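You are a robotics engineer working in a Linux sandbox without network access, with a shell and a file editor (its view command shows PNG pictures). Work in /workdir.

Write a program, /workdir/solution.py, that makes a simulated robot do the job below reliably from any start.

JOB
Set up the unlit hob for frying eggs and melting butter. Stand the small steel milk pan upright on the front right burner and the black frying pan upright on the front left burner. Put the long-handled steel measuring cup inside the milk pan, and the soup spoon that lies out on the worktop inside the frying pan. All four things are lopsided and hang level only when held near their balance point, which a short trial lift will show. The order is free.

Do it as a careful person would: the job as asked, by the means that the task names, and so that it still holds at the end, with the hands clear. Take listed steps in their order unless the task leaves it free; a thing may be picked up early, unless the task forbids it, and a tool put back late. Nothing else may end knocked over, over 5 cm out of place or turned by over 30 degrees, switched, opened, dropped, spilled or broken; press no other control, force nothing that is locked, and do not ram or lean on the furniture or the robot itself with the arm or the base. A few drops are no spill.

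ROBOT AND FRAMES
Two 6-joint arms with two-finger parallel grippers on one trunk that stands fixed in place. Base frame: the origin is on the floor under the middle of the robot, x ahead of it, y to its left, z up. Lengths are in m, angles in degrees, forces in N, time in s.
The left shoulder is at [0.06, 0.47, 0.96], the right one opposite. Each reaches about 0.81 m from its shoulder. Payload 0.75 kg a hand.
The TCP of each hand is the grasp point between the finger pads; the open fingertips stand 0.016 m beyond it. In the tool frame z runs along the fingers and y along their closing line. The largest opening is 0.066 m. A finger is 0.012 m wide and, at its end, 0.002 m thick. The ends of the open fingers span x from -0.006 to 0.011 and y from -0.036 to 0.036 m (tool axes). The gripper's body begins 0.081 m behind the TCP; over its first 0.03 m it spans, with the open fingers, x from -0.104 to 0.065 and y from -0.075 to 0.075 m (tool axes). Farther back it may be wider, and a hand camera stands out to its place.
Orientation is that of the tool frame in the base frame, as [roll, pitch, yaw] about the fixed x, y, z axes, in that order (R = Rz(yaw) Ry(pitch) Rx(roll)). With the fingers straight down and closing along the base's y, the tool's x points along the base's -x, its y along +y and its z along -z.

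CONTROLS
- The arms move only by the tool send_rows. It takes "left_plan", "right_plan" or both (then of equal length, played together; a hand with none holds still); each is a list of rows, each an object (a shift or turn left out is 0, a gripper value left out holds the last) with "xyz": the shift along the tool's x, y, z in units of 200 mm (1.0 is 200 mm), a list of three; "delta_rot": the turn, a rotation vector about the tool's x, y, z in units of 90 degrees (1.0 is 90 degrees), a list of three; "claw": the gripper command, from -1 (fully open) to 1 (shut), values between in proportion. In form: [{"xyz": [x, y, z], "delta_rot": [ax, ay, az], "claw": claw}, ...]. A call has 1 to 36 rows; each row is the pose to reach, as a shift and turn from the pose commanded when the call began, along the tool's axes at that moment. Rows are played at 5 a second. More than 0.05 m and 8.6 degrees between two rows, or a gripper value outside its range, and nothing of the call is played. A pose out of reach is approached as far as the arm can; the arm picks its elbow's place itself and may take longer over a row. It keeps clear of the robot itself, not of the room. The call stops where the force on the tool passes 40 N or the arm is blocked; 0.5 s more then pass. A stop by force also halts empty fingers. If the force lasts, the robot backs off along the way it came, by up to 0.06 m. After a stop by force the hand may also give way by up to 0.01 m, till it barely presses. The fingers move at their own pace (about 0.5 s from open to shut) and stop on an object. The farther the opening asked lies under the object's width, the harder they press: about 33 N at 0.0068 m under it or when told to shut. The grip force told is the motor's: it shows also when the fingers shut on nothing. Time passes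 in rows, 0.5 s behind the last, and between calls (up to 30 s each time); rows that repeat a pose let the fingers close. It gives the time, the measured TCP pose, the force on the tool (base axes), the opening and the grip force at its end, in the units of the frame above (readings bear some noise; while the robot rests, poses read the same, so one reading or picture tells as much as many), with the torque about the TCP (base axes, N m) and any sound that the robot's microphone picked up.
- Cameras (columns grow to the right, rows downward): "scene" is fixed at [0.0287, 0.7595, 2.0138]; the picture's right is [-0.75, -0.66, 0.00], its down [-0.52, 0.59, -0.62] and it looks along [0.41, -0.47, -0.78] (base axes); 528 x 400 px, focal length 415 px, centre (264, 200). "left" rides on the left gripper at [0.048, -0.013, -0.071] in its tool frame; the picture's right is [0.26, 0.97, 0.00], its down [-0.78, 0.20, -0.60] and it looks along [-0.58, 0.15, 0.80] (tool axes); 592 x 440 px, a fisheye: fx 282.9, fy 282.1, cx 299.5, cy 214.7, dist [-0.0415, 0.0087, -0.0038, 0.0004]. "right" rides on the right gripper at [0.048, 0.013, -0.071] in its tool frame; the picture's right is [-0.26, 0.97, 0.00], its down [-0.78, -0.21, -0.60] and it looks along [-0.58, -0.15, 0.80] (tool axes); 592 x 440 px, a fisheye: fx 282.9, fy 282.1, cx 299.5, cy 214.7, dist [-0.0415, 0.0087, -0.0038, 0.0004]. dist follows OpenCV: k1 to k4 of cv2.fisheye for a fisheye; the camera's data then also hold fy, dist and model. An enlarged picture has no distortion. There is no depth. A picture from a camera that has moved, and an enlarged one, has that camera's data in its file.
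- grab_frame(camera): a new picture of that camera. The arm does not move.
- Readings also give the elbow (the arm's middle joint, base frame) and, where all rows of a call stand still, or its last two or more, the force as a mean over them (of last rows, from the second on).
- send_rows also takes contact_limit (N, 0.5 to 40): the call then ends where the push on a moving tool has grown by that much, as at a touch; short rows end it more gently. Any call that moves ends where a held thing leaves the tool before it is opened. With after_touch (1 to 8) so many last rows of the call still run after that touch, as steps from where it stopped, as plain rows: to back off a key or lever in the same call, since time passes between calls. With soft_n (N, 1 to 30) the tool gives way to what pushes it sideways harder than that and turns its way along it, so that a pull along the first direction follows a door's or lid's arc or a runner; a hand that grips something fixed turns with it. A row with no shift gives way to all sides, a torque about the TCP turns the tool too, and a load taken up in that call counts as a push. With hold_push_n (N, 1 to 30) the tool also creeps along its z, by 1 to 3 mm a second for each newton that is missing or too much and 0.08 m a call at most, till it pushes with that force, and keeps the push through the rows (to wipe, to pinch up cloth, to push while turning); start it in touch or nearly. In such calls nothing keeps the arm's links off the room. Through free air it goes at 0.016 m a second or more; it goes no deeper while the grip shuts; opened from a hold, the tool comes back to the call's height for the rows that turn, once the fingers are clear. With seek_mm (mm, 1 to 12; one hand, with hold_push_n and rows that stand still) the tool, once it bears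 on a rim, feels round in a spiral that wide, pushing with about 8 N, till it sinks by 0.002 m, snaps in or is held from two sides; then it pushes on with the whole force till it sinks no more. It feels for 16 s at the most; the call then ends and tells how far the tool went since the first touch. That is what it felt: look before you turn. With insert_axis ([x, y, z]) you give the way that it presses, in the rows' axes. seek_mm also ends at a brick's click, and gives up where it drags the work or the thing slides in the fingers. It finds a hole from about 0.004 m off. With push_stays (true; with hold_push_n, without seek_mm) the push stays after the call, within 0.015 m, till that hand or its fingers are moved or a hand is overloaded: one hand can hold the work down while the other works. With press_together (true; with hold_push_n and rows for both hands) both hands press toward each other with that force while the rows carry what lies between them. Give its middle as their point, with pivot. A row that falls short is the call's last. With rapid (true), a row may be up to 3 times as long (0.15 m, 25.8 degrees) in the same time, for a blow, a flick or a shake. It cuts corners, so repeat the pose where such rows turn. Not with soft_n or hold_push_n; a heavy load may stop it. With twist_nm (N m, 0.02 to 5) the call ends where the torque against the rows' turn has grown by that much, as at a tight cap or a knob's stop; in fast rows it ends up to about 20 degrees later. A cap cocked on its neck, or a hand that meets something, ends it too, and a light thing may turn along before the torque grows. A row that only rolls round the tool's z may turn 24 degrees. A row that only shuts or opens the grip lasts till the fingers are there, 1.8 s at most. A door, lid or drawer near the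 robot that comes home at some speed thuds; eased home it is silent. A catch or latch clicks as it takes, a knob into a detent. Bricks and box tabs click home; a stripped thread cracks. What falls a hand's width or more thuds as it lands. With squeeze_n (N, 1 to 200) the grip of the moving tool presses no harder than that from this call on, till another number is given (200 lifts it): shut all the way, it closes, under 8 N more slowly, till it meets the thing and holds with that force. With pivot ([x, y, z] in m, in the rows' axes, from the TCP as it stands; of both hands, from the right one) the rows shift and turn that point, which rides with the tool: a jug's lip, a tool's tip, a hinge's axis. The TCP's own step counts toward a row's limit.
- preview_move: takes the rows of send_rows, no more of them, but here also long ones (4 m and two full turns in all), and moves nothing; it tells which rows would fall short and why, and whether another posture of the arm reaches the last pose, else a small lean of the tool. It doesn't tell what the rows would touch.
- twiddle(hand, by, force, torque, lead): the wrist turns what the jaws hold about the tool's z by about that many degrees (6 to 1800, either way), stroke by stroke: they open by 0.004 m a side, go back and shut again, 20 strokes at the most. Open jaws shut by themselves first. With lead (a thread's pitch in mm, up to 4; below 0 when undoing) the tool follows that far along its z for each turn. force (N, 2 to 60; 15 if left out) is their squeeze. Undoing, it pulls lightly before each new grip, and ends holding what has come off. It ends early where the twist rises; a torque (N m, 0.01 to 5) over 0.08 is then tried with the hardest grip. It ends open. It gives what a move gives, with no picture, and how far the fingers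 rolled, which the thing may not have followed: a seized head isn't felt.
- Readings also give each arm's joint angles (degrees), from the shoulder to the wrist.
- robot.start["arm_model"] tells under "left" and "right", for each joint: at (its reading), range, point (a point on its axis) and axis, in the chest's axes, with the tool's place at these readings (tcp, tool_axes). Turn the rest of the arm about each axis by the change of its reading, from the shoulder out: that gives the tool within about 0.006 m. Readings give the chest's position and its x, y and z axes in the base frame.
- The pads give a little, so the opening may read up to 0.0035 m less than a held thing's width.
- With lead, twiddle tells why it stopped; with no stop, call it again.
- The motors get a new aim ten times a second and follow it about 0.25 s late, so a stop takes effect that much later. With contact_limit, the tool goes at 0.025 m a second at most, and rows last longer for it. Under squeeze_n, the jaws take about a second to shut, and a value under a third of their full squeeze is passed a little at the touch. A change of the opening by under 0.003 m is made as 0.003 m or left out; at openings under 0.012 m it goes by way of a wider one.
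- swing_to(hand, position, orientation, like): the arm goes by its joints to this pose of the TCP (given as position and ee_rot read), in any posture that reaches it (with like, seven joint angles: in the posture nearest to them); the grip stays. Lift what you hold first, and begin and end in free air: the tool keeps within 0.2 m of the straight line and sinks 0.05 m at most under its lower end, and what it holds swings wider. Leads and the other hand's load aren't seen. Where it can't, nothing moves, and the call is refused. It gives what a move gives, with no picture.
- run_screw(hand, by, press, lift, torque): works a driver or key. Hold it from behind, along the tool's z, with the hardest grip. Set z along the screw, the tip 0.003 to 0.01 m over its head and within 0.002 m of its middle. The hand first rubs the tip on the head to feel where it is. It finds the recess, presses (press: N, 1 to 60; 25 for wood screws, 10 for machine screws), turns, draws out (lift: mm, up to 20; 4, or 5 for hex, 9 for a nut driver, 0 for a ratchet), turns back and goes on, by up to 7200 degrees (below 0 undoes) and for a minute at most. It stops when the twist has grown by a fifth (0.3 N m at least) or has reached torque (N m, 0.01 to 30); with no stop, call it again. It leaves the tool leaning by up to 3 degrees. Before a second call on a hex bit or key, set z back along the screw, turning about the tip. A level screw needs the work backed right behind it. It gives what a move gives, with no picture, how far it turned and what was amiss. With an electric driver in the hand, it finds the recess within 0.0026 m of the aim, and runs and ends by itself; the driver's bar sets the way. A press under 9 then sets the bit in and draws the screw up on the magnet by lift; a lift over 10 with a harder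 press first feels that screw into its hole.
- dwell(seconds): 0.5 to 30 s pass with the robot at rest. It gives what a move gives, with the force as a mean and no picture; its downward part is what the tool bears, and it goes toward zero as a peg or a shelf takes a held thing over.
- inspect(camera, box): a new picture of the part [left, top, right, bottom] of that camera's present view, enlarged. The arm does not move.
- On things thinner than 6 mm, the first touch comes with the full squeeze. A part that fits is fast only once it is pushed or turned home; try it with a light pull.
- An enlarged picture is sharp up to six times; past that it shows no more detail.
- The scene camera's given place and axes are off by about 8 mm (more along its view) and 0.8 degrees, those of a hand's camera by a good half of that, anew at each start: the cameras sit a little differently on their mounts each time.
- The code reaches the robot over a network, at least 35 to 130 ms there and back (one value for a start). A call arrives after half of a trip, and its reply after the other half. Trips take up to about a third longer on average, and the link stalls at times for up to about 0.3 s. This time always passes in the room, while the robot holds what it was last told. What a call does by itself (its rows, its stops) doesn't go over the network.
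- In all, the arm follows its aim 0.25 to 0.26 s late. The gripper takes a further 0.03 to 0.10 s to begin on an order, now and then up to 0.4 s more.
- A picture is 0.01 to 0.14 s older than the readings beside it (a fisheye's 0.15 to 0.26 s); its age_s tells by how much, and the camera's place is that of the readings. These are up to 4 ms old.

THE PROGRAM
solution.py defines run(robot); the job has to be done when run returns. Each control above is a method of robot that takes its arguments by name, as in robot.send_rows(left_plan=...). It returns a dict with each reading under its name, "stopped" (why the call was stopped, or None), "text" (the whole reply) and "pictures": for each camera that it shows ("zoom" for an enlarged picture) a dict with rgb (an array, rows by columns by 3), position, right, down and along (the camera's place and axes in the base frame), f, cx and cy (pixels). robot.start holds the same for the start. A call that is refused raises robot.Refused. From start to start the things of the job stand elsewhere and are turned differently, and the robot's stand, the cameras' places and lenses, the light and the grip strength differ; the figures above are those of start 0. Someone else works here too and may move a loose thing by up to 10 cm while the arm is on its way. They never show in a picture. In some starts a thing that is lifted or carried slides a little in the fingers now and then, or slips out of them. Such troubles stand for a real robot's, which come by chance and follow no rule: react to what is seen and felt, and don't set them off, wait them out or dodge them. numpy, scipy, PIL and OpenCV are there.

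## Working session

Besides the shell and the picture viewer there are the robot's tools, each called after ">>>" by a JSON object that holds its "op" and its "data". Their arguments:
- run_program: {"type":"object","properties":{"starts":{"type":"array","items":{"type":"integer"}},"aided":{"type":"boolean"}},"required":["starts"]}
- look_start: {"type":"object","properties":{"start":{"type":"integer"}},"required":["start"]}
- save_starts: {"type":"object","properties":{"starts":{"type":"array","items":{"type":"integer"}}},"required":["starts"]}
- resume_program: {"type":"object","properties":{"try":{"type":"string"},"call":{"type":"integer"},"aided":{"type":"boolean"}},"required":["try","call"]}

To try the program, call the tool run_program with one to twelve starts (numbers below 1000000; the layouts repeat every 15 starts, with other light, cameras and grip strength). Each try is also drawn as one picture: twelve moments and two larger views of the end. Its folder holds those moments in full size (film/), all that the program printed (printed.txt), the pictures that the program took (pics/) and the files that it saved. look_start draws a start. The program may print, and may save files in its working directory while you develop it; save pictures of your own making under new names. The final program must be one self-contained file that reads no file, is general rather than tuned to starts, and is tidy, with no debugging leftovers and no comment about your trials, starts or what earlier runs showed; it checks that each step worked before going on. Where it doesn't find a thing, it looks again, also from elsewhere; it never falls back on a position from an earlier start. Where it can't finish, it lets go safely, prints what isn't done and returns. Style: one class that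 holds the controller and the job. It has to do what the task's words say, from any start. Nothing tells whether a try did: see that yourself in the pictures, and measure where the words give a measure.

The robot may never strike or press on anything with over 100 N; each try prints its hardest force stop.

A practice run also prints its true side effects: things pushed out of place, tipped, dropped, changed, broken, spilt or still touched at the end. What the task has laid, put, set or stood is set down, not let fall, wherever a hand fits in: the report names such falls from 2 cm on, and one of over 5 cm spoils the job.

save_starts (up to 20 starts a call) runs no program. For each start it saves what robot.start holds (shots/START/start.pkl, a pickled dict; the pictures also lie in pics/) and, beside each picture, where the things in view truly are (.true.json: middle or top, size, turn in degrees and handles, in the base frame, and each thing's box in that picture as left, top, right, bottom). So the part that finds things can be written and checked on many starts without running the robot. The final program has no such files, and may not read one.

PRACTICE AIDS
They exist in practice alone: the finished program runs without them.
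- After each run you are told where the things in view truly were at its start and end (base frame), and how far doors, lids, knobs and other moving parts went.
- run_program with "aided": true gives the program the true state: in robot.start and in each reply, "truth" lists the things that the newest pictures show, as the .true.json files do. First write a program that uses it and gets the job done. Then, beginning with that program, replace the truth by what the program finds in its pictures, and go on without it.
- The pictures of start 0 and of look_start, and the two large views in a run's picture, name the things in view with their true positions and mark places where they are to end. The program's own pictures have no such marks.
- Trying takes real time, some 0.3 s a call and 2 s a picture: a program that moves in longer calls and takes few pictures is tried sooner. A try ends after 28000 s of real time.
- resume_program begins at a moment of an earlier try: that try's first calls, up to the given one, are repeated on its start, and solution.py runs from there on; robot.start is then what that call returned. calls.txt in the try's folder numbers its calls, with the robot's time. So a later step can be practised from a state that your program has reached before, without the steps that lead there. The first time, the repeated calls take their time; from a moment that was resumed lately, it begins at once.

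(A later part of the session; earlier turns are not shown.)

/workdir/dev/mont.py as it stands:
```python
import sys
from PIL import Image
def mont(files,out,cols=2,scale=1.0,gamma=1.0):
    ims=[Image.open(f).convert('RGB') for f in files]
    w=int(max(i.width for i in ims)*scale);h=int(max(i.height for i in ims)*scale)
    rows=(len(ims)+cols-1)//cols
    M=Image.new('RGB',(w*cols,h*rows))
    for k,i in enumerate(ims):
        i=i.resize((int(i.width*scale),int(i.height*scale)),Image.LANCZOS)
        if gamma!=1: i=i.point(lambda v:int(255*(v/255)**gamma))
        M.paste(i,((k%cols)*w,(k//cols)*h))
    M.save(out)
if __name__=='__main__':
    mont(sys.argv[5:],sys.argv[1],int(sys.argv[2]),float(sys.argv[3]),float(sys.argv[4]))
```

>>> {"op": "run_program", "data": {"starts": [12,0,4], "aided": true}}

```text
start 12: the program ran to its end; ended at 94 s after 102 calls; force stops 0; side effects: none; picture: runs/003_start12/film.png
truly, at the start (base frame, m): milk pan middle [0.394, -0.491, 0.959], turned -169.0 degrees; front right burner top [0.585, -0.26, 0.957], turned -90.0 degrees; frying pan middle [0.55, 0.547, 0.948], turned 90.0 degrees; front left burner top [0.585, 0.19, 0.957], turned -90.0 degrees; measuring cup middle [0.49, -0.702, 0.936], turned -100.0 degrees; soup spoon middle [0.378, 0.681, 0.919], turned -90.0 degrees; back right burner knob middle [0.448, -0.101, 0.93], turned to 0.0 degrees (shut 0.0, open 180.0); front left burner knob middle [0.448, 0.097, 0.93], turned to 0.0 degrees (shut 0.0, open 180.0); front right burner knob middle [0.448, -0.167, 0.93], turned to 0.0 degrees (shut 0.0, open 180.0); middle burner knob middle [0.448, -0.035, 0.93], turned to 0.0 degrees (shut 0.0, open 180.0); back left burner knob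 middle [0.448, 0.031, 0.93], turned to 0.0 degrees (shut 0.0, open 180.0); oven temperature knob middle [0.316, -0.155, 0.812], turned to -0.0 degrees (shut 0.0, open 290.0); oven function knob middle [0.316, 0.035, 0.812], turned to -0.0 degrees (shut 0.0, open 180.0); front left burner cap middle [0.585, 0.19, 0.938], turned -90.0 degrees; front right burner cap middle [0.585, -0.26, 0.938], turned -90.0 degrees
truly, at the end (base frame, m): milk pan middle [0.466, -0.561, 0.959], turned -166.0 degrees; front right burner top [0.585, -0.26, 0.957], turned -90.0 degrees; frying pan middle [0.55, 0.547, 0.948], turned 90.0 degrees; front left burner top [0.585, 0.19, 0.957], turned -90.0 degrees; measuring cup middle [0.49, -0.702, 0.936], turned -100.0 degrees; soup spoon middle [0.378, 0.681, 0.919], turned -90.0 degrees; oven temperature knob middle [0.316, -0.155, 0.812], turned to -0.0 degrees (shut 0.0, open 290.0); front right burner knob middle [0.448, -0.167, 0.93], turned to 0.0 degrees (shut 0.0, open 180.0); oven function knob middle [0.316, 0.035, 0.812], turned to -0.0 degrees (shut 0.0, open 180.0); front left burner knob middle [0.448, 0.097, 0.93], turned to 0.0 degrees (shut 0.0, open 180.0); back right burner knob middle [0.448, -0.101, 0.93], turned to 0.0 degrees (shut 0.0, open 180.0)
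truly, parts that move: back right burner knob turns from 0 (shut) to 180 (open) degrees: 0 at the start, 0 to 0 on the way, 0 at the end; front left burner knob turns from 0 (shut) to 180 (open) degrees: 0 at the start, 0 to 0 on the way, 0 at the end; front right burner knob turns from 0 (shut) to 180 (open) degrees: 0 at the start, 0 to 0 on the way, 0 at the end; middle burner knob turns from 0 (shut) to 180 (open) degrees: 0 at the start, 0 to 0 on the way, 0 at the end; back left burner knob turns from 0 (shut) to 180 (open) degrees: 0 at the start, 0 to 0 on the way, 0 at the end; oven temperature knob turns from 0 (shut) to 290 (open) degrees: -0 at the start, -0 to -0 on the way, -0 at the end; oven function knob turns from 0 (shut) to 180 (open) degrees: -0 at the start, -0 to -0 on the way, -0 at the end; kettle switch turns from 0 (shut) to 14 (open) degrees: -0 at the start, -0 to -0 on the way, -0 at the end
, 75.8, 35.0] None
left [0.3, 0.45, 1.12] [180.   0. 180.] [0.3051, 0.4487, 1.1145] [179.7, -0.7, 179.9] [11.6, -2.4, 7.7] [5.2, -20.0, 0.0, 100.0, -0.3, 100.7, 5.0] None
left [0.08, 0.2, 1.14] [180.   0.  90.] [0.0817, 0.2014, 1.1357] [-180.0, -0.7, 90.3] [-1.0, 10.0, -10.9] [85.5, -14.9, 0.0, 91.3, -0.1, 104.3, -4.3] None
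right [0.3, -0.45, 1.12] [180.   0. 180.] [0.3025, -0.4492, 1.1148] [-179.9, -1.2, -179.6] [10.5, 2.5, 7.8] [4.9, -20.2, 0.0, 100.1, 0.0, 101.3, 4.5] None
right [0.3, -0.65, 1.12] [180.   0. 180.] [0.299, -0.6471, 1.1163] [179.4, -0.8, 180.0] [-7.7, 6.5, -7.1] [-36.5, -10.2, 0.0, 90.6, 0.0, 100.7, -36.5] None
right [0.4, -0.6, 1.05] [180.   0. 180.] [0.398, -0.6015, 1.05] [179.9, -0.4, 180.0] [0.8, -0.5, 6.1] [-21.2, 0.9, 0.0, 90.8, -0.1, 88.7, -21.2] None
right [0.4, -0.6, 1.05] [-180.    0. -100.] [0.3992, -0.6008, 1.048] [179.6, 0.0, -100.5] [0.5, 0.6, 4.6] [-21.0, 1.1, 0.0, 91.0, -0.1, 88.3, -100.6] None
right [0.4, -0.6, 1.05] [180.   0. 100.] [0.3997, -0.6, 1.0473] [-179.7, -0.3, 100.6] [0.0, 0.8, 2.2] [-21.0, 1.1, 0.0, 91.1, 0.1, 88.2, 58.4] None
right [0.42, -0.55, 1.05] [-145.    0.  -90.] [0.4211, -0.5523, 1.0401] [-146.8, 0.3, -90.3] [12.6, -4.0, 4.8] [-18.1, -16.8, 0.0, 117.8, 13.3, 47.9, -113.9] None
right [0.42, -0.55, 1.05] [145.   0.  90.] [0.4207, -0.5498, 1.0395] [146.6, -0.2, 90.6] [6.0, -1.5, -1.8] [-18.0, -17.0, 0.0, 118.2, 14.0, 47.8, 64.8] None
right [0.42, -0.55, 1.05] [180.  30. 180.] [0.4171, -0.5503, 1.0445] [179.7, 29.3, 179.5] [-8.4, 1.1, -5.1] [-17.2, -15.8, 0.0, 114.7, 10.5, 53.5, -21.1] None
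right [0.5, -0.45, 1.05] [180.   0. 180.] [0.4987, -0.4513, 1.0444] [179.9, -0.6, -179.9] [-16.6, -0.6, -7.8] [2.4, 16.3, 0.0, 71.2, 0.1, 93.1, 2.2] None
right [0.45, -0.4, 1.05] [180. -20. 180.] [0.45, -0.4023, 1.0451] [-179.8, -20.5, 180.0] [-17.0, -2.6, -6.9] [8.5, 21.5, 0.0, 65.7, 3.1, 113.1, 9.1] None
right [0.45, -0.25, 1.05] [180.   0. 180.] [0.4526, -0.2499, 1.0317] [-178.6, -2.3, 179.9] [18.3, 9.5, 5.7] [29.3, 20.2, 0.0, 67.9, -0.1, 94.6, 29.4] None
right [0.5, -0.22, 1.05] [180.  20. 180.] [0.502, -0.22, 1.0285] [-178.7, 17.5, -179.5] [17.5, 10.4, 4.9] [33.6, 20.1, 0.0, 70.3, -10.9, 75.8, 34.7] None
right [0.3, -0.45, 1.12] [180.   0. 180.] [0.3053, -0.4491, 1.1151] [-179.5, -0.7, -179.9] [11.3, 2.2, 6.1] [5.3, -20.0, 0.0, 99.9, -0.5, 100.9, 5.1] None
right [0.08, -0.2, 1.14] [-180.    0.  -90.] [0.0815, -0.2008, 1.1358] [-180.0, -0.5, -90.5] [0.4, -9.2, -9.8] [85.4, -14.9, 0.0, 91.4, 0.0, 104.1, -4.2] None

start 0: the program ran to its end; ended at 98 s after 102 calls; force stops 0; side effects: none; picture: runs/003_start0/film.png
truly, at the start (base frame, m): milk pan middle [0.443, -0.463, 0.959], turned -172.0 degrees; front right burner top [0.635, -0.21, 0.957], turned -90.0 degrees; frying pan middle [0.584, 0.501, 0.948], turned 178.0 degrees; front left burner top [0.635, 0.24, 0.957], turned -90.0 degrees; measuring cup middle [0.433, -0.644, 0.936], turned 177.0 degrees; soup spoon middle [0.598, 0.754, 0.919], turned -107.0 degrees; back left burner knob middle [0.498, 0.081, 0.93], turned to 0.0 degrees (shut 0.0, open 180.0); front left burner knob middle [0.498, 0.147, 0.93], turned to 0.0 degrees (shut 0.0, open 180.0); middle burner knob middle [0.498, 0.015, 0.93], turned to 0.0 degrees (shut 0.0, open 180.0); oven function knob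 middle [0.366, 0.085, 0.812], turned to -0.0 degrees (shut 0.0, open 180.0); back right burner knob middle [0.498, -0.051, 0.93], turned to 0.0 degrees (shut 0.0, open 180.0); front right burner knob middle [0.498, -0.117, 0.93], turned to 0.0 degrees (shut 0.0, open 180.0); oven temperature knob middle [0.366, -0.105, 0.812], turned to 0.0 degrees (shut 0.0, open 290.0); front left burner cap middle [0.635, 0.24, 0.938], turned -90.0 degrees
truly, at the end (base frame, m): milk pan middle [0.443, -0.463, 0.959], turned -172.0 degrees; front right burner top [0.635, -0.21, 0.957], turned -90.0 degrees; frying pan middle [0.584, 0.501, 0.948], turned 178.0 degrees; front left burner top [0.635, 0.24, 0.957], turned -90.0 degrees; measuring cup middle [0.433, -0.644, 0.936], turned 177.0 degrees; soup spoon middle [0.598, 0.754, 0.919], turned -107.0 degrees; oven temperature knob middle [0.366, -0.105, 0.812], turned to 0.0 degrees (shut 0.0, open 290.0); oven function knob middle [0.366, 0.085, 0.812], turned to -0.0 degrees (shut 0.0, open 180.0)
truly, parts that move: back left burner knob turns from 0 (shut) to 180 (open) degrees: 0 at the start, 0 to 0 on the way, 0 at the end; front left burner knob turns from 0 (shut) to 180 (open) degrees: 0 at the start, 0 to 0 on the way, 0 at the end; middle burner knob turns from 0 (shut) to 180 (open) degrees: 0 at the start, 0 to 0 on the way, 0 at the end; oven function knob turns from 0 (shut) to 180 (open) degrees: -0 at the start, -0 to -0 on the way, -0 at the end; back right burner knob turns from 0 (shut) to 180 (open) degrees: 0 at the start, 0 to 0 on the way, 0 at the end; front right burner knob turns from 0 (shut) to 180 (open) degrees: 0 at the start, 0 to 0 on the way, 0 at the end; oven temperature knob turns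 from 0 (shut) to 290 (open) degrees: 0 at the start, 0 to 0 on the way, 0 at the end; top cutlery drawer slides from 0 (shut) to 433 (open) mm: 0 at the start, 0 to 0 on the way, 0 at the end
] None
left [0.3, 0.45, 1.12] [180.   0. 180.] [0.3053, 0.4495, 1.1157] [179.8, -0.8, -180.0] [11.6, -2.4, 8.0] [4.9, -19.9, 0.0, 99.7, -0.2, 101.0, 4.9] None
left [0.08, 0.2, 1.14] [180.   0.  90.] [0.0815, 0.2014, 1.1352] [-179.8, -0.6, 90.4] [0.2, 11.7, -12.3] [85.3, -15.0, 0.0, 91.5, 0.1, 104.2, -4.3] None
right [0.3, -0.45, 1.12] [180.   0. 180.] [0.3031, -0.4486, 1.1151] [-179.8, -1.3, -179.6] [11.2, 0.9, 9.2] [5.0, -20.0, 0.0, 99.9, -0.1, 101.4, 4.6] None
right [0.3, -0.65, 1.12] [180.   0. 180.] [0.2982, -0.647, 1.116] [179.5, -0.7, 180.0] [-10.4, 7.7, -9.2] [-36.6, -10.5, 0.0, 90.9, -0.1, 100.5, -36.7] None
right [0.4, -0.6, 1.05] [180.   0. 180.] [0.398, -0.6015, 1.0505] [-180.0, -0.2, 180.0] [0.7, -1.0, 5.7] [-21.2, 0.8, 0.0, 91.0, -0.1, 88.5, -21.3] None
right [0.4, -0.6, 1.05] [-180.    0. -100.] [0.3996, -0.5993, 1.0481] [179.7, 0.1, -100.2] [-4.4, 2.8, -0.6] [-20.9, 1.0, 0.0, 91.1, 0.0, 88.3, -100.7] None
right [0.4, -0.6, 1.05] [180.   0. 100.] [0.3997, -0.5997, 1.0472] [-179.7, -0.1, 100.4] [3.4, -1.0, 6.2] [-20.9, 1.1, 0.0, 91.2, 0.0, 88.1, 58.7] None
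right [0.42, -0.55, 1.05] [-145.    0.  -90.] [0.4212, -0.5512, 1.0401] [-146.7, 0.6, -90.2] [13.5, -5.0, 5.4] [-18.1, -16.8, 0.0, 117.8, 13.7, 47.9, -114.1] None
right [0.42, -0.55, 1.05] [145.   0.  90.] [0.4212, -0.5497, 1.04] [146.5, -0.3, 90.6] [7.6, -0.8, 0.0] [-18.1, -16.9, 0.0, 118.0, 14.2, 47.8, 64.7] None
right [0.42, -0.55, 1.05] [180.  30. 180.] [0.4172, -0.5495, 1.0442] [179.5, 29.1, 179.3] [-11.7, 2.9, -7.0] [-17.1, -15.8, 0.0, 114.6, 10.4, 53.7, -20.6] None
right [0.5, -0.45, 1.05] [180.   0. 180.] [0.4985, -0.4504, 1.0444] [179.8, -0.6, -179.8] [-18.2, -1.3, -8.4] [2.4, 16.3, 0.0, 71.3, 0.3, 93.1, 2.2] None
right [0.45, -0.4, 1.05] [180. -20. 180.] [0.4496, -0.4017, 1.0453] [-179.7, -20.5, -179.9] [-19.8, -3.3, -9.7] [8.6, 21.4, 0.0, 65.7, 3.0, 113.2, 9.1] None
right [0.45, -0.25, 1.05] [180.   0. 180.] [0.4528, -0.25, 1.0312] [-179.0, -2.6, -179.9] [21.0, 11.4, 6.5] [29.1, 20.3, 0.0, 67.7, 0.4, 94.7, 29.0] None
right [0.5, -0.22, 1.05] [180.  20. 180.] [0.5017, -0.2191, 1.0303] [-178.8, 17.5, -179.7] [17.9, 11.7, 5.9] [33.7, 20.1, 0.0, 70.0, -10.8, 76.1, 34.9] None
right [0.3, -0.45, 1.12] [180.   0. 180.] [0.3052, -0.449, 1.1153] [-179.6, -0.7, 180.0] [11.7, 3.0, 7.1] [5.2, -20.0, 0.0, 99.9, -0.4, 100.9, 5.1] None
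right [0.08, -0.2, 1.14] [-180.    0.  -90.] [0.0807, -0.2013, 1.1365] [-180.0, -0.4, -90.3] [-0.2, -11.3, -11.8] [85.6, -15.1, 0.0, 91.4, 0.0, 104.1, -4.2] None

start 4: the program ran to its end; ended at 104 s after 102 calls; force stops 0; side effects: none; picture: runs/003_start4/film.png
truly, at the start (base frame, m): milk pan middle [0.409, -0.476, 0.959], turned 3.0 degrees; front right burner top [0.535, -0.26, 0.957], turned -90.0 degrees; frying pan middle [0.528, 0.52, 0.948], turned 92.0 degrees; front left burner top [0.535, 0.19, 0.957], turned -90.0 degrees; measuring cup middle [0.346, -0.768, 0.936], turned -166.0 degrees; soup spoon middle [0.309, 0.73, 0.919], turned 110.0 degrees; front left burner knob middle [0.398, 0.097, 0.93], turned to 0.0 degrees (shut 0.0, open 180.0); back left burner knob middle [0.398, 0.031, 0.93], turned to 0.0 degrees (shut 0.0, open 180.0); middle burner knob middle [0.398, -0.035, 0.93], turned to 0.0 degrees (shut 0.0, open 180.0); back right burner knob middle [0.398, -0.101, 0.93], turned to 0.0 degrees (shut 0.0, open 180.0); oven function knob middle [0.266, 0.035, 0.812], turned to -0.0 degrees (shut 0.0, open 180.0); front left burner cap middle [0.535, 0.19, 0.938], turned -90.0 degrees; front right burner knob middle [0.398, -0.167, 0.93], turned to 0.0 degrees (shut 0.0, open 180.0); kettle switch middle [0.622, -0.683, 0.948], turned to -0.0 degrees (shut 0.0, open 14.0); top cutlery drawer middle [0.478, -0.655, 0.775], slid to 0.0 (shut 0.0, open 0.433); left pan support middle [0.64, 0.188, 0.938], turned -90.0 degrees
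truly, at the end (base frame, m): milk pan middle [0.409, -0.476, 0.959], turned 3.0 degrees; front right burner top [0.535, -0.26, 0.957], turned -90.0 degrees; frying pan middle [0.528, 0.52, 0.948], turned 92.0 degrees; front left burner top [0.535, 0.19, 0.957], turned -90.0 degrees; measuring cup middle [0.346, -0.768, 0.936], turned -166.0 degrees; soup spoon middle [0.309, 0.73, 0.919], turned 110.0 degrees; oven temperature knob middle [0.266, -0.155, 0.812], turned to 0.0 degrees (shut 0.0, open 290.0); front right burner knob middle [0.398, -0.167, 0.93], turned to 0.0 degrees (shut 0.0, open 180.0); back right burner knob middle [0.398, -0.101, 0.93], turned to 0.0 degrees (shut 0.0, open 180.0); front left burner knob middle [0.398, 0.097, 0.93], turned to 0.0 degrees (shut 0.0, open 180.0); oven function knob middle [0.266, 0.035, 0.812], turned to -0.0 degrees (shut 0.0, open 180.0); middle burner knob middle [0.398, -0.035, 0.93], turned to 0.0 degrees (shut 0.0, open 180.0); back left burner knob middle [0.398, 0.031, 0.93], turned to 0.0 degrees (shut 0.0, open 180.0)
truly, parts that move: front left burner knob turns from 0 (shut) to 180 (open) degrees: 0 at the start, 0 to 0 on the way, 0 at the end; back left burner knob turns from 0 (shut) to 180 (open) degrees: 0 at the start, 0 to 0 on the way, 0 at the end; middle burner knob turns from 0 (shut) to 180 (open) degrees: 0 at the start, 0 to 0 on the way, 0 at the end; back right burner knob turns from 0 (shut) to 180 (open) degrees: 0 at the start, 0 to 0 on the way, 0 at the end; oven function knob turns from 0 (shut) to 180 (open) degrees: -0 at the start, -0 to -0 on the way, -0 at the end; front right burner knob turns from 0 (shut) to 180 (open) degrees: 0 at the start, 0 to 0 on the way, 0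 at the end; kettle switch turns from 0 (shut) to 14 (open) degrees: -0 at the start, -0 to -0 on the way, -0 at the end; top cutlery drawer slides from 0 (shut) to 433 (open) mm: 0 at the start, 0 to 0 on the way, 0 at the end
] None
left [0.3, 0.45, 1.12] [180.   0. 180.] [0.3056, 0.4487, 1.115] [179.7, -0.9, -179.7] [12.3, -1.9, 6.8] [5.1, -19.8, 0.0, 99.8, -0.3, 101.0, 5.3] None
left [0.08, 0.2, 1.14] [180.   0.  90.] [0.0805, 0.2019, 1.1357] [-179.9, -0.8, 90.3] [0.4, 8.8, -6.7] [85.6, -15.0, 0.0, 91.4, 0.0, 104.3, -4.2] None
right [0.3, -0.45, 1.12] [180.   0. 180.] [0.3028, -0.4494, 1.1157] [-179.8, -1.2, -179.7] [10.2, 3.1, 6.3] [5.0, -20.1, 0.0, 99.9, -0.1, 101.4, 4.6] None
right [0.3, -0.65, 1.12] [180.   0. 180.] [0.2986, -0.647, 1.1153] [179.4, -1.2, 179.8] [-8.9, 7.7, -9.2] [-36.4, -10.2, 0.0, 90.7, -0.3, 100.8, -36.3] None
right [0.4, -0.6, 1.05] [180.   0. 180.] [0.3983, -0.6016, 1.0506] [179.9, -0.5, 179.9] [3.7, -1.3, 7.3] [-21.2, 1.1, 0.0, 90.6, -0.1, 88.9, -21.1] None
right [0.4, -0.6, 1.05] [-180.    0. -100.] [0.3999, -0.6005, 1.0472] [179.6, 0.0, -100.6] [6.4, -2.7, 7.2] [-21.0, 1.2, 0.0, 91.1, -0.1, 88.2, -100.4] None
right [0.4, -0.6, 1.05] [180.   0. 100.] [0.3997, -0.6001, 1.0462] [-179.5, -0.2, 100.4] [0.3, -0.1, 2.1] [-20.9, 1.2, 0.0, 91.2, 0.0, 88.1, 58.6] None
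right [0.42, -0.55, 1.05] [-145.    0.  -90.] [0.4209, -0.5513, 1.0412] [-146.7, 0.5, -90.1] [11.5, -3.9, 5.7] [-18.2, -16.9, 0.0, 117.7, 13.7, 48.0, -114.3] None
right [0.42, -0.55, 1.05] [145.   0.  90.] [0.4206, -0.55, 1.0404] [146.5, -0.2, 90.6] [7.0, -0.5, -1.4] [-18.1, -17.0, 0.0, 118.0, 14.1, 47.9, 64.8] None
right [0.42, -0.55, 1.05] [180.  30. 180.] [0.4171, -0.5496, 1.0432] [179.5, 29.1, 179.5] [-11.6, 4.7, -7.6] [-17.2, -15.7, 0.0, 114.8, 10.6, 53.6, -21.1] None
right [0.5, -0.45, 1.05] [180.   0. 180.] [0.4981, -0.4509, 1.0437] [179.9, -0.8, -179.8] [-19.5, -1.7, -9.7] [2.4, 16.4, 0.0, 71.3, 0.1, 93.2, 2.2] None
right [0.45, -0.4, 1.05] [180. -20. 180.] [0.4497, -0.4018, 1.0442] [-179.8, -20.4, 179.7] [-17.7, -3.1, -8.4] [8.5, 21.4, 0.0, 66.0, 3.1, 112.9, 9.4] None
right [0.45, -0.25, 1.05] [180.   0. 180.] [0.4524, -0.2501, 1.0324] [-178.9, -2.2, 180.0] [20.3, 11.2, 7.2] [29.2, 20.0, 0.0, 68.0, 0.2, 94.5, 29.1] None
right [0.5, -0.22, 1.05] [180.  20. 180.] [0.5015, -0.2195, 1.0303] [-178.7, 17.7, -179.4] [18.6, 10.9, 6.9] [33.7, 19.9, 0.0, 70.3, -11.0, 75.9, 34.7] None
right [0.3, -0.45, 1.12] [180.   0. 180.] [0.3053, -0.4488, 1.1159] [-179.8, -0.6, -179.9] [11.4, 1.7, 7.2] [5.1, -20.0, 0.0, 99.8, -0.2, 100.9, 4.9] None
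right [0.08, -0.2, 1.14] [-180.    0.  -90.] [0.0801, -0.2009, 1.1354] [-180.0, -0.5, -90.4] [0.4, -11.2, -12.6] [85.7, -15.0, 0.0, 91.6, -0.1, 104.0, -4.0] None
```

```bash
cd /workdir; P=runs/003_start4/pics; ls $P | grep png | tr '\n' ' '; python3 dev/mont.py /tmp/a.png 3 1 0.8 $P/*_zoom.png;  python3 dev/mont.py /tmp/b.png 4 0.7 0.8 $(ls $P/*_left.png | tail -15); cat $P/00[45]_zoom.json; head -16 runs/003_start4/printed.txt
```

```text
000_left.png 000_right.png 000_scene.png 003_scene.png 004_zoom.png 005_zoom.png 006_zoom.png 007_zoom.png 008_zoom.png 009_zoom.png 010_zoom.png 011_zoom.png 012_zoom.png 015_left.png 019_left.png 022_left.png 026_left.png 030_left.png 033_left.png 037_left.png 040_left.png 044_left.png 047_left.png 051_left.png 054_left.png 058_left.png 060_left.png 062_left.png 069_right.png 072_right.png 076_right.png 079_right.png 083_right.png 087_right.png 090_right.png 094_right.png 097_right.png 101_right.png 104_right.png 108_right.png 111_right.png 113_right.png 116_right.png {"position": [0.3096, 0.9281, 1.9841], "right": [-0.982, -0.1887, 0.0], "down": [-0.1554, 0.8087, -0.5673], "along": [0.107, -0.5572, -0.8235], "f": 884.5, "cx": 792.0, "cy": 600.0, "age_s": 0.047}{"position": [0.3096, 0.9281, 1.9841], "right": [-0.982, -0.1887, 0.0], "down": [-0.1554, 0.8087, -0.5673], "along": [0.107, -0.5572, -0.8235], "f": 884.5, "cx": 264.0, "cy": 600.0, "age_s": 0.053}left [0.08, 0.2, 1.14] [180.   0.  90.] [0.0812, 0.1949, 1.1336] [-180.0, -1.5, 90.5] [1.9, -14.0, 11.0] [85.7, -13.3, 0.0, 90.3, -0.1, 104.6, -3.9] None
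right [0.08, -0.2, 1.14] [-180.    0.  -90.] [0.0808, -0.2018, 1.1354] [179.9, -0.9, -90.1] [0.7, -10.0, -9.4] [85.6, -14.9, 0.0, 91.4, 0.0, 104.4, -4.4] None
left [0.3, 0.45, 1.12] [180.   0. 180.] [0.3038, 0.4488, 1.1152] [179.8, -1.2, 179.5] [12.9, -1.8, 9.2] [5.1, -19.9, 0.0, 99.8, -0.1, 101.4, 4.5] None
left [0.3, 0.65, 1.12] [180.   0. 180.] [0.2981, 0.6474, 1.1157] [-179.4, -1.0, -180.0] [-9.7, -8.3, -10.4] [-36.5, -10.3, 0.0, 90.8, -0.2, 100.7, -36.6] None
left [0.4, 0.6, 1.05] [180.   0. 180.] [0.3974, 0.601, 1.0489] [-179.8, -0.7, 179.9] [-4.1, -1.2, 1.4] [-21.2, 1.0, 0.0, 90.9, -0.1, 88.8, -21.3] None
left [0.4, 0.6, 1.05] [-180.    0. -100.] [0.3999, 0.6002, 1.0468] [179.6, -0.3, -100.5] [0.1, 0.5, 2.9] [-21.0, 1.3, 0.0, 91.0, 0.0, 88.2, 58.4] None
left [0.4, 0.6, 1.05] [180.   0. 100.] [0.3997, 0.6002, 1.0463] [-179.4, 0.1, 100.5] [-3.4, -0.8, -1.4] [-21.0, 1.3, 0.0, 91.1, 0.0, 88.3, -100.5] None
left [0.42, 0.55, 1.05] [-145.    0.  -90.] [0.4214, 0.5511, 1.0398] [-146.7, -0.4, -90.2] [13.6, 5.8, 4.4] [-18.2, -16.7, 0.0, 117.8, 14.0, 48.0, 65.1] None
left [0.42, 0.55, 1.05] [145.   0.  90.] [0.4209, 0.5502, 1.0396] [146.7, 0.6, 89.9] [5.9, 0.8, -0.9] [-18.0, -16.9, 0.0, 118.0, 13.9, 47.9, -114.5] None
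left [0.42, 0.55, 1.05] [180.  30. 180.] [0.4164, 0.5501, 1.044] [180.0, 29.4, 179.8] [-12.2, -1.5, -7.7] [-17.3, -16.0, 0.0, 115.0, 10.7, 53.3, -21.9] None
left [0.5, 0.45, 1.05] [180.   0. 180.] [0.4979, 0.4505, 1.0437] [180.0, -1.0, 179.8] [-19.3, 1.1, -9.5] [2.5, 16.4, 0.0, 71.2, 0.1, 93.4, 2.3] None
left [0.45, 0.4, 1.05] [180. -20. 180.] [0.4493, 0.402, 1.0448] [179.6, -20.5, 180.0] [-21.7, 4.1, -9.6] [8.6, 21.4, 0.0, 65.9, 2.9, 113.1, 9.1] None
left [0.45, 0.25, 1.05] [180.   0. 180.] [0.4526, 0.2495, 1.0315] [178.8, -2.5, 180.0] [21.2, -11.4, 6.7] [29.2, 20.4, 0.0, 67.6, 0.2, 94.9, 29.1] None
left [0.5, 0.22, 1.05] [180.  20. 180.] [0.5015, 0.2188, 1.0298] [178.7, 17.4, 179.6] [17.1, -10.7, 5.9] [33.8, 20.2, 0.0, 69.8, -10.9, 76.3, 34.9] None
left [0.3, 0.45, 1.12] [180.   0. 180.] [0.3056, 0.4487, 1.115] [179.7, -0.9, -179.7] [12.3, -1.9, 6.8] [5.1, -19.8, 0.0, 99.8, -0.3, 101.0, 5.3] None
left [0.08, 0.2, 1.14] [180.   0.  90.] [0.0805, 0.2019, 1.1357] [-179.9, -0.8, 90.3] [0.4, 8.8, -6.7] [85.6, -15.0, 0.0, 91.4, 0.0, 104.3, -4.2] None
```

View /tmp/a.png

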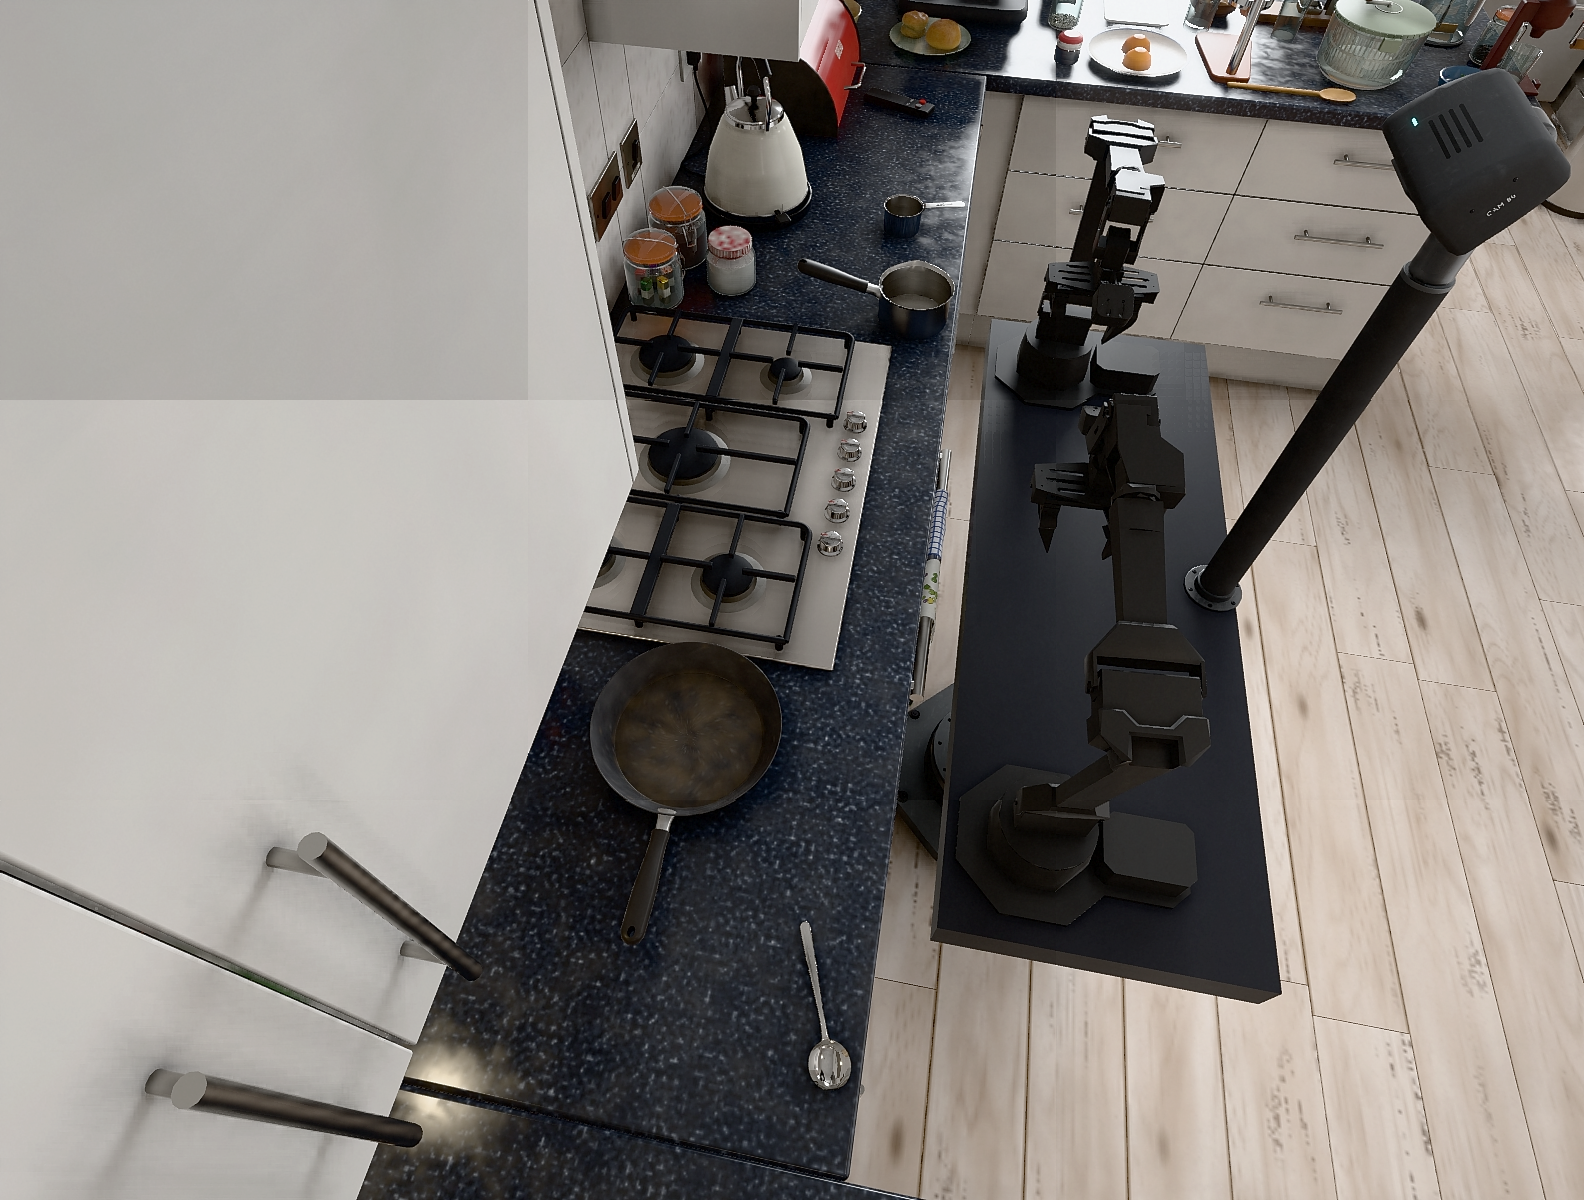

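View /tmp/b.png

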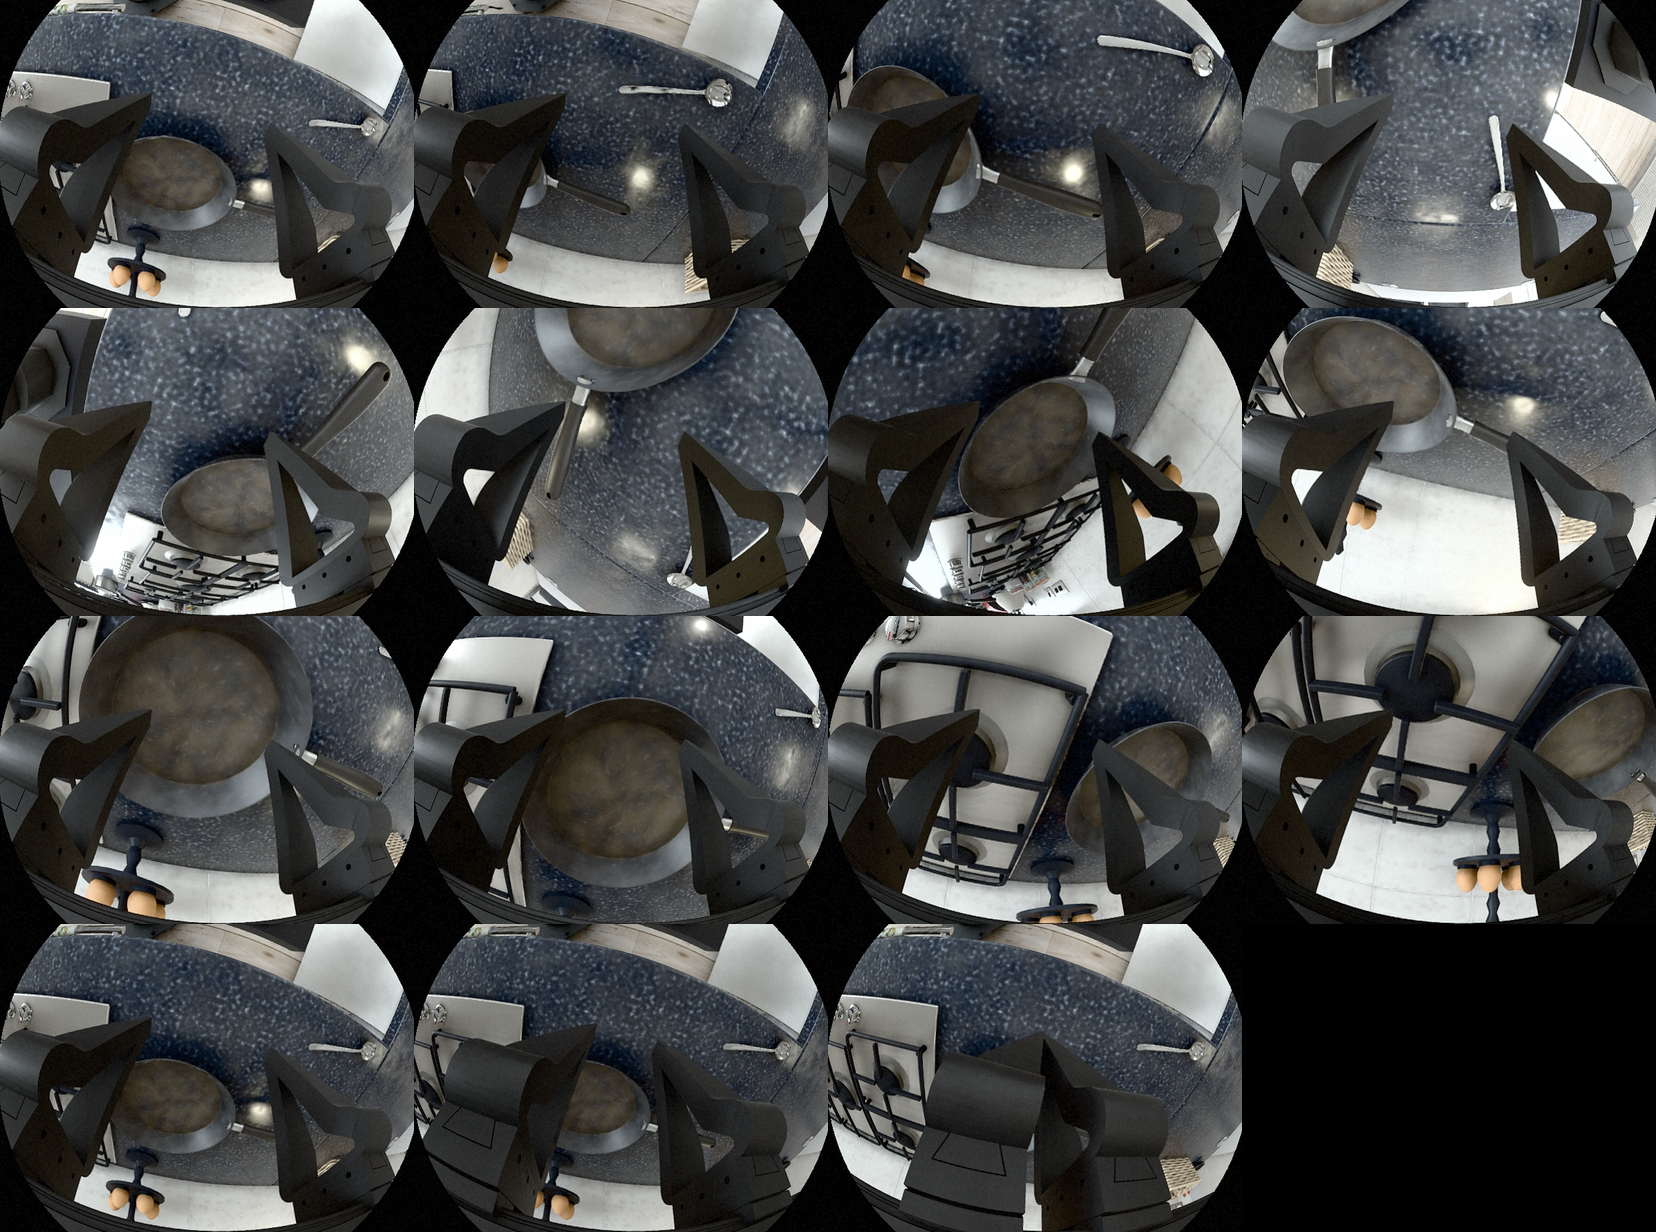

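```bash
cd /workdir; cat > dev/lib.py <<'E'
import numpy as np, cv2, pickle
from scipy.spatial.transform import Rotation as Rot
from scipy.optimize import least_squares
from scipy import ndimage as ndi
TOP=0.91
class Cam:
    def __init__(s,pic):
        s.rgb=pic['rgb']; s.p=np.array(pic['position'],float)
        R=np.array([pic['right'],pic['down'],pic['along']],float).T
        u,_,vt=np.linalg.svd(R); s.R=u@vt
        s.f=np.array([pic['f'],pic.get('fy',pic['f'])]); s.c=np.array([pic['cx'],pic['cy']])-0.5
        s.dist=pic.get('dist') if pic.get('model')=='fisheye' else None
    def moved(s,x):
        import copy
        o=copy.copy(s); o.p=s.p+x[:3]; o.R=Rot.from_rotvec(x[3:]).as_matrix()@s.R; return o
    def project(s,P):
        q=(np.asarray(P)-s.p)@s.R
        if s.dist is None:
            z=np.where(q[...,2]>1e-3,q[...,2],1e-3)
            return q[...,:2]/z[...,None]*s.f+s.c
        r=np.hypot(q[...,0],q[...,1])+1e-9; t=np.arctan2(r,q[...,2]); t2=t*t; k=s.dist
        d=t*(1+t2*(k[0]+t2*(k[1]+t2*(k[2]+t2*k[3]))))
        return q[...,:2]*(d/r)[...,None]*s.f+s.c
    def rays(s,uv):
        m=(np.asarray(uv,float)-s.c)/s.f
        if s.dist is None:
            q=np.concatenate([m,np.ones(m.shape[:-1]+(1,))],-1)
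        else:
            d=np.linalg.norm(m,axis=-1)+1e-9; t=d.copy(); k=s.dist
            for _ in range(8):
                t2=t*t; t=d/(1+t2*(k[0]+t2*(k[1]+t2*(k[2]+t2*k[3]))))
            q=np.concatenate([m*(np.sin(t)/d)[...,None],np.cos(t)[...,None]],-1)
        q=q@s.R.T
        return q/np.linalg.norm(q,axis=-1,keepdims=True)
    def onplane(s,uv,z):
        r=s.rays(uv); return s.p+r*((z-s.p[2])/r[...,2])[...,None]
    def ortho(s,img,x0,y0,nx,ny,res,z):
        X,Y=np.meshgrid(x0+res*np.arange(nx),y0+res*np.arange(ny),indexing='ij')
        uv=s.project(np.stack([X,Y,np.full_like(X,z)],-1)).astype(np.float32)
        return cv2.remap(img,uv[...,0],uv[...,1],cv2.INTER_LINEAR)
def load(run):
    log=pickle.load(open(f'/workdir/runs/{run}/log.pkl','rb'))
    return log
def mosaic(log):
    tiles=[r['pictures']['zoom'] for t,r in log if t=='tile']
    big=np.zeros((1200,1584,3),np.uint8)
    for t in tiles:
        x=int(round(792-t['cx'])); y=int(round(600-t['cy']))
        h=min(400,1200-y); big[y:y+h,x:x+528]=t['rgb'][:h]
    p=dict(tiles[0]); p['rgb']=big
    return Cam(p)
def truth(log): return {t['name']:t for t in log[0][1]['truth']}
def save(n,im,g=1.0):
    if g!=1: im=(255*(im/255.)**g).astype(np.uint8)
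    cv2.imwrite(n,im[...,::-1] if im.ndim==3 else im)
E
cat > dev/t1.py <<'E'
from lib import *
out=[]
for run in ['003_start0','003_start12']:
    log=load(run); print([(r['pictures']['zoom']['cx'],r['pictures']['zoom']['cy']) for t,r in log if t=='tile'])
    c=mosaic(log); T=truth(log); bx,by=T['front left burner']['top'][:2]; by-=0.225
    o=c.ortho(c.rgb,bx-0.2,by-0.4,600,800,0.001,0.953)
    for i in range(0,600,100): cv2.line(o,(0,i),(8,i),(255,255,0))
    for i in range(0,800,100): cv2.line(o,(i,0),(i,8),(255,255,0))
    for sy in (-225,225): cv2.drawMarker(o,(400+sy,200),(255,0,0))
    out.append(o)
save('/tmp/a.png',np.hstack(out),0.7)
E
cd dev; python3 t1.py
```

```text
[(792.0, 600.0), (264.0, 600.0), (-264.0, 600.0), (792.0, 201.5), (264.0, 201.5), (-264.0, 201.5), (792.0, -197.5), (264.0, -197.5), (-264.0, -197.5)]
[(792.0, 600.0), (264.0, 600.0), (-264.0, 600.0), (792.0, 201.5), (264.0, 201.5), (-264.0, 201.5), (792.0, -197.5), (264.0, -197.5), (-264.0, -197.5)]
```

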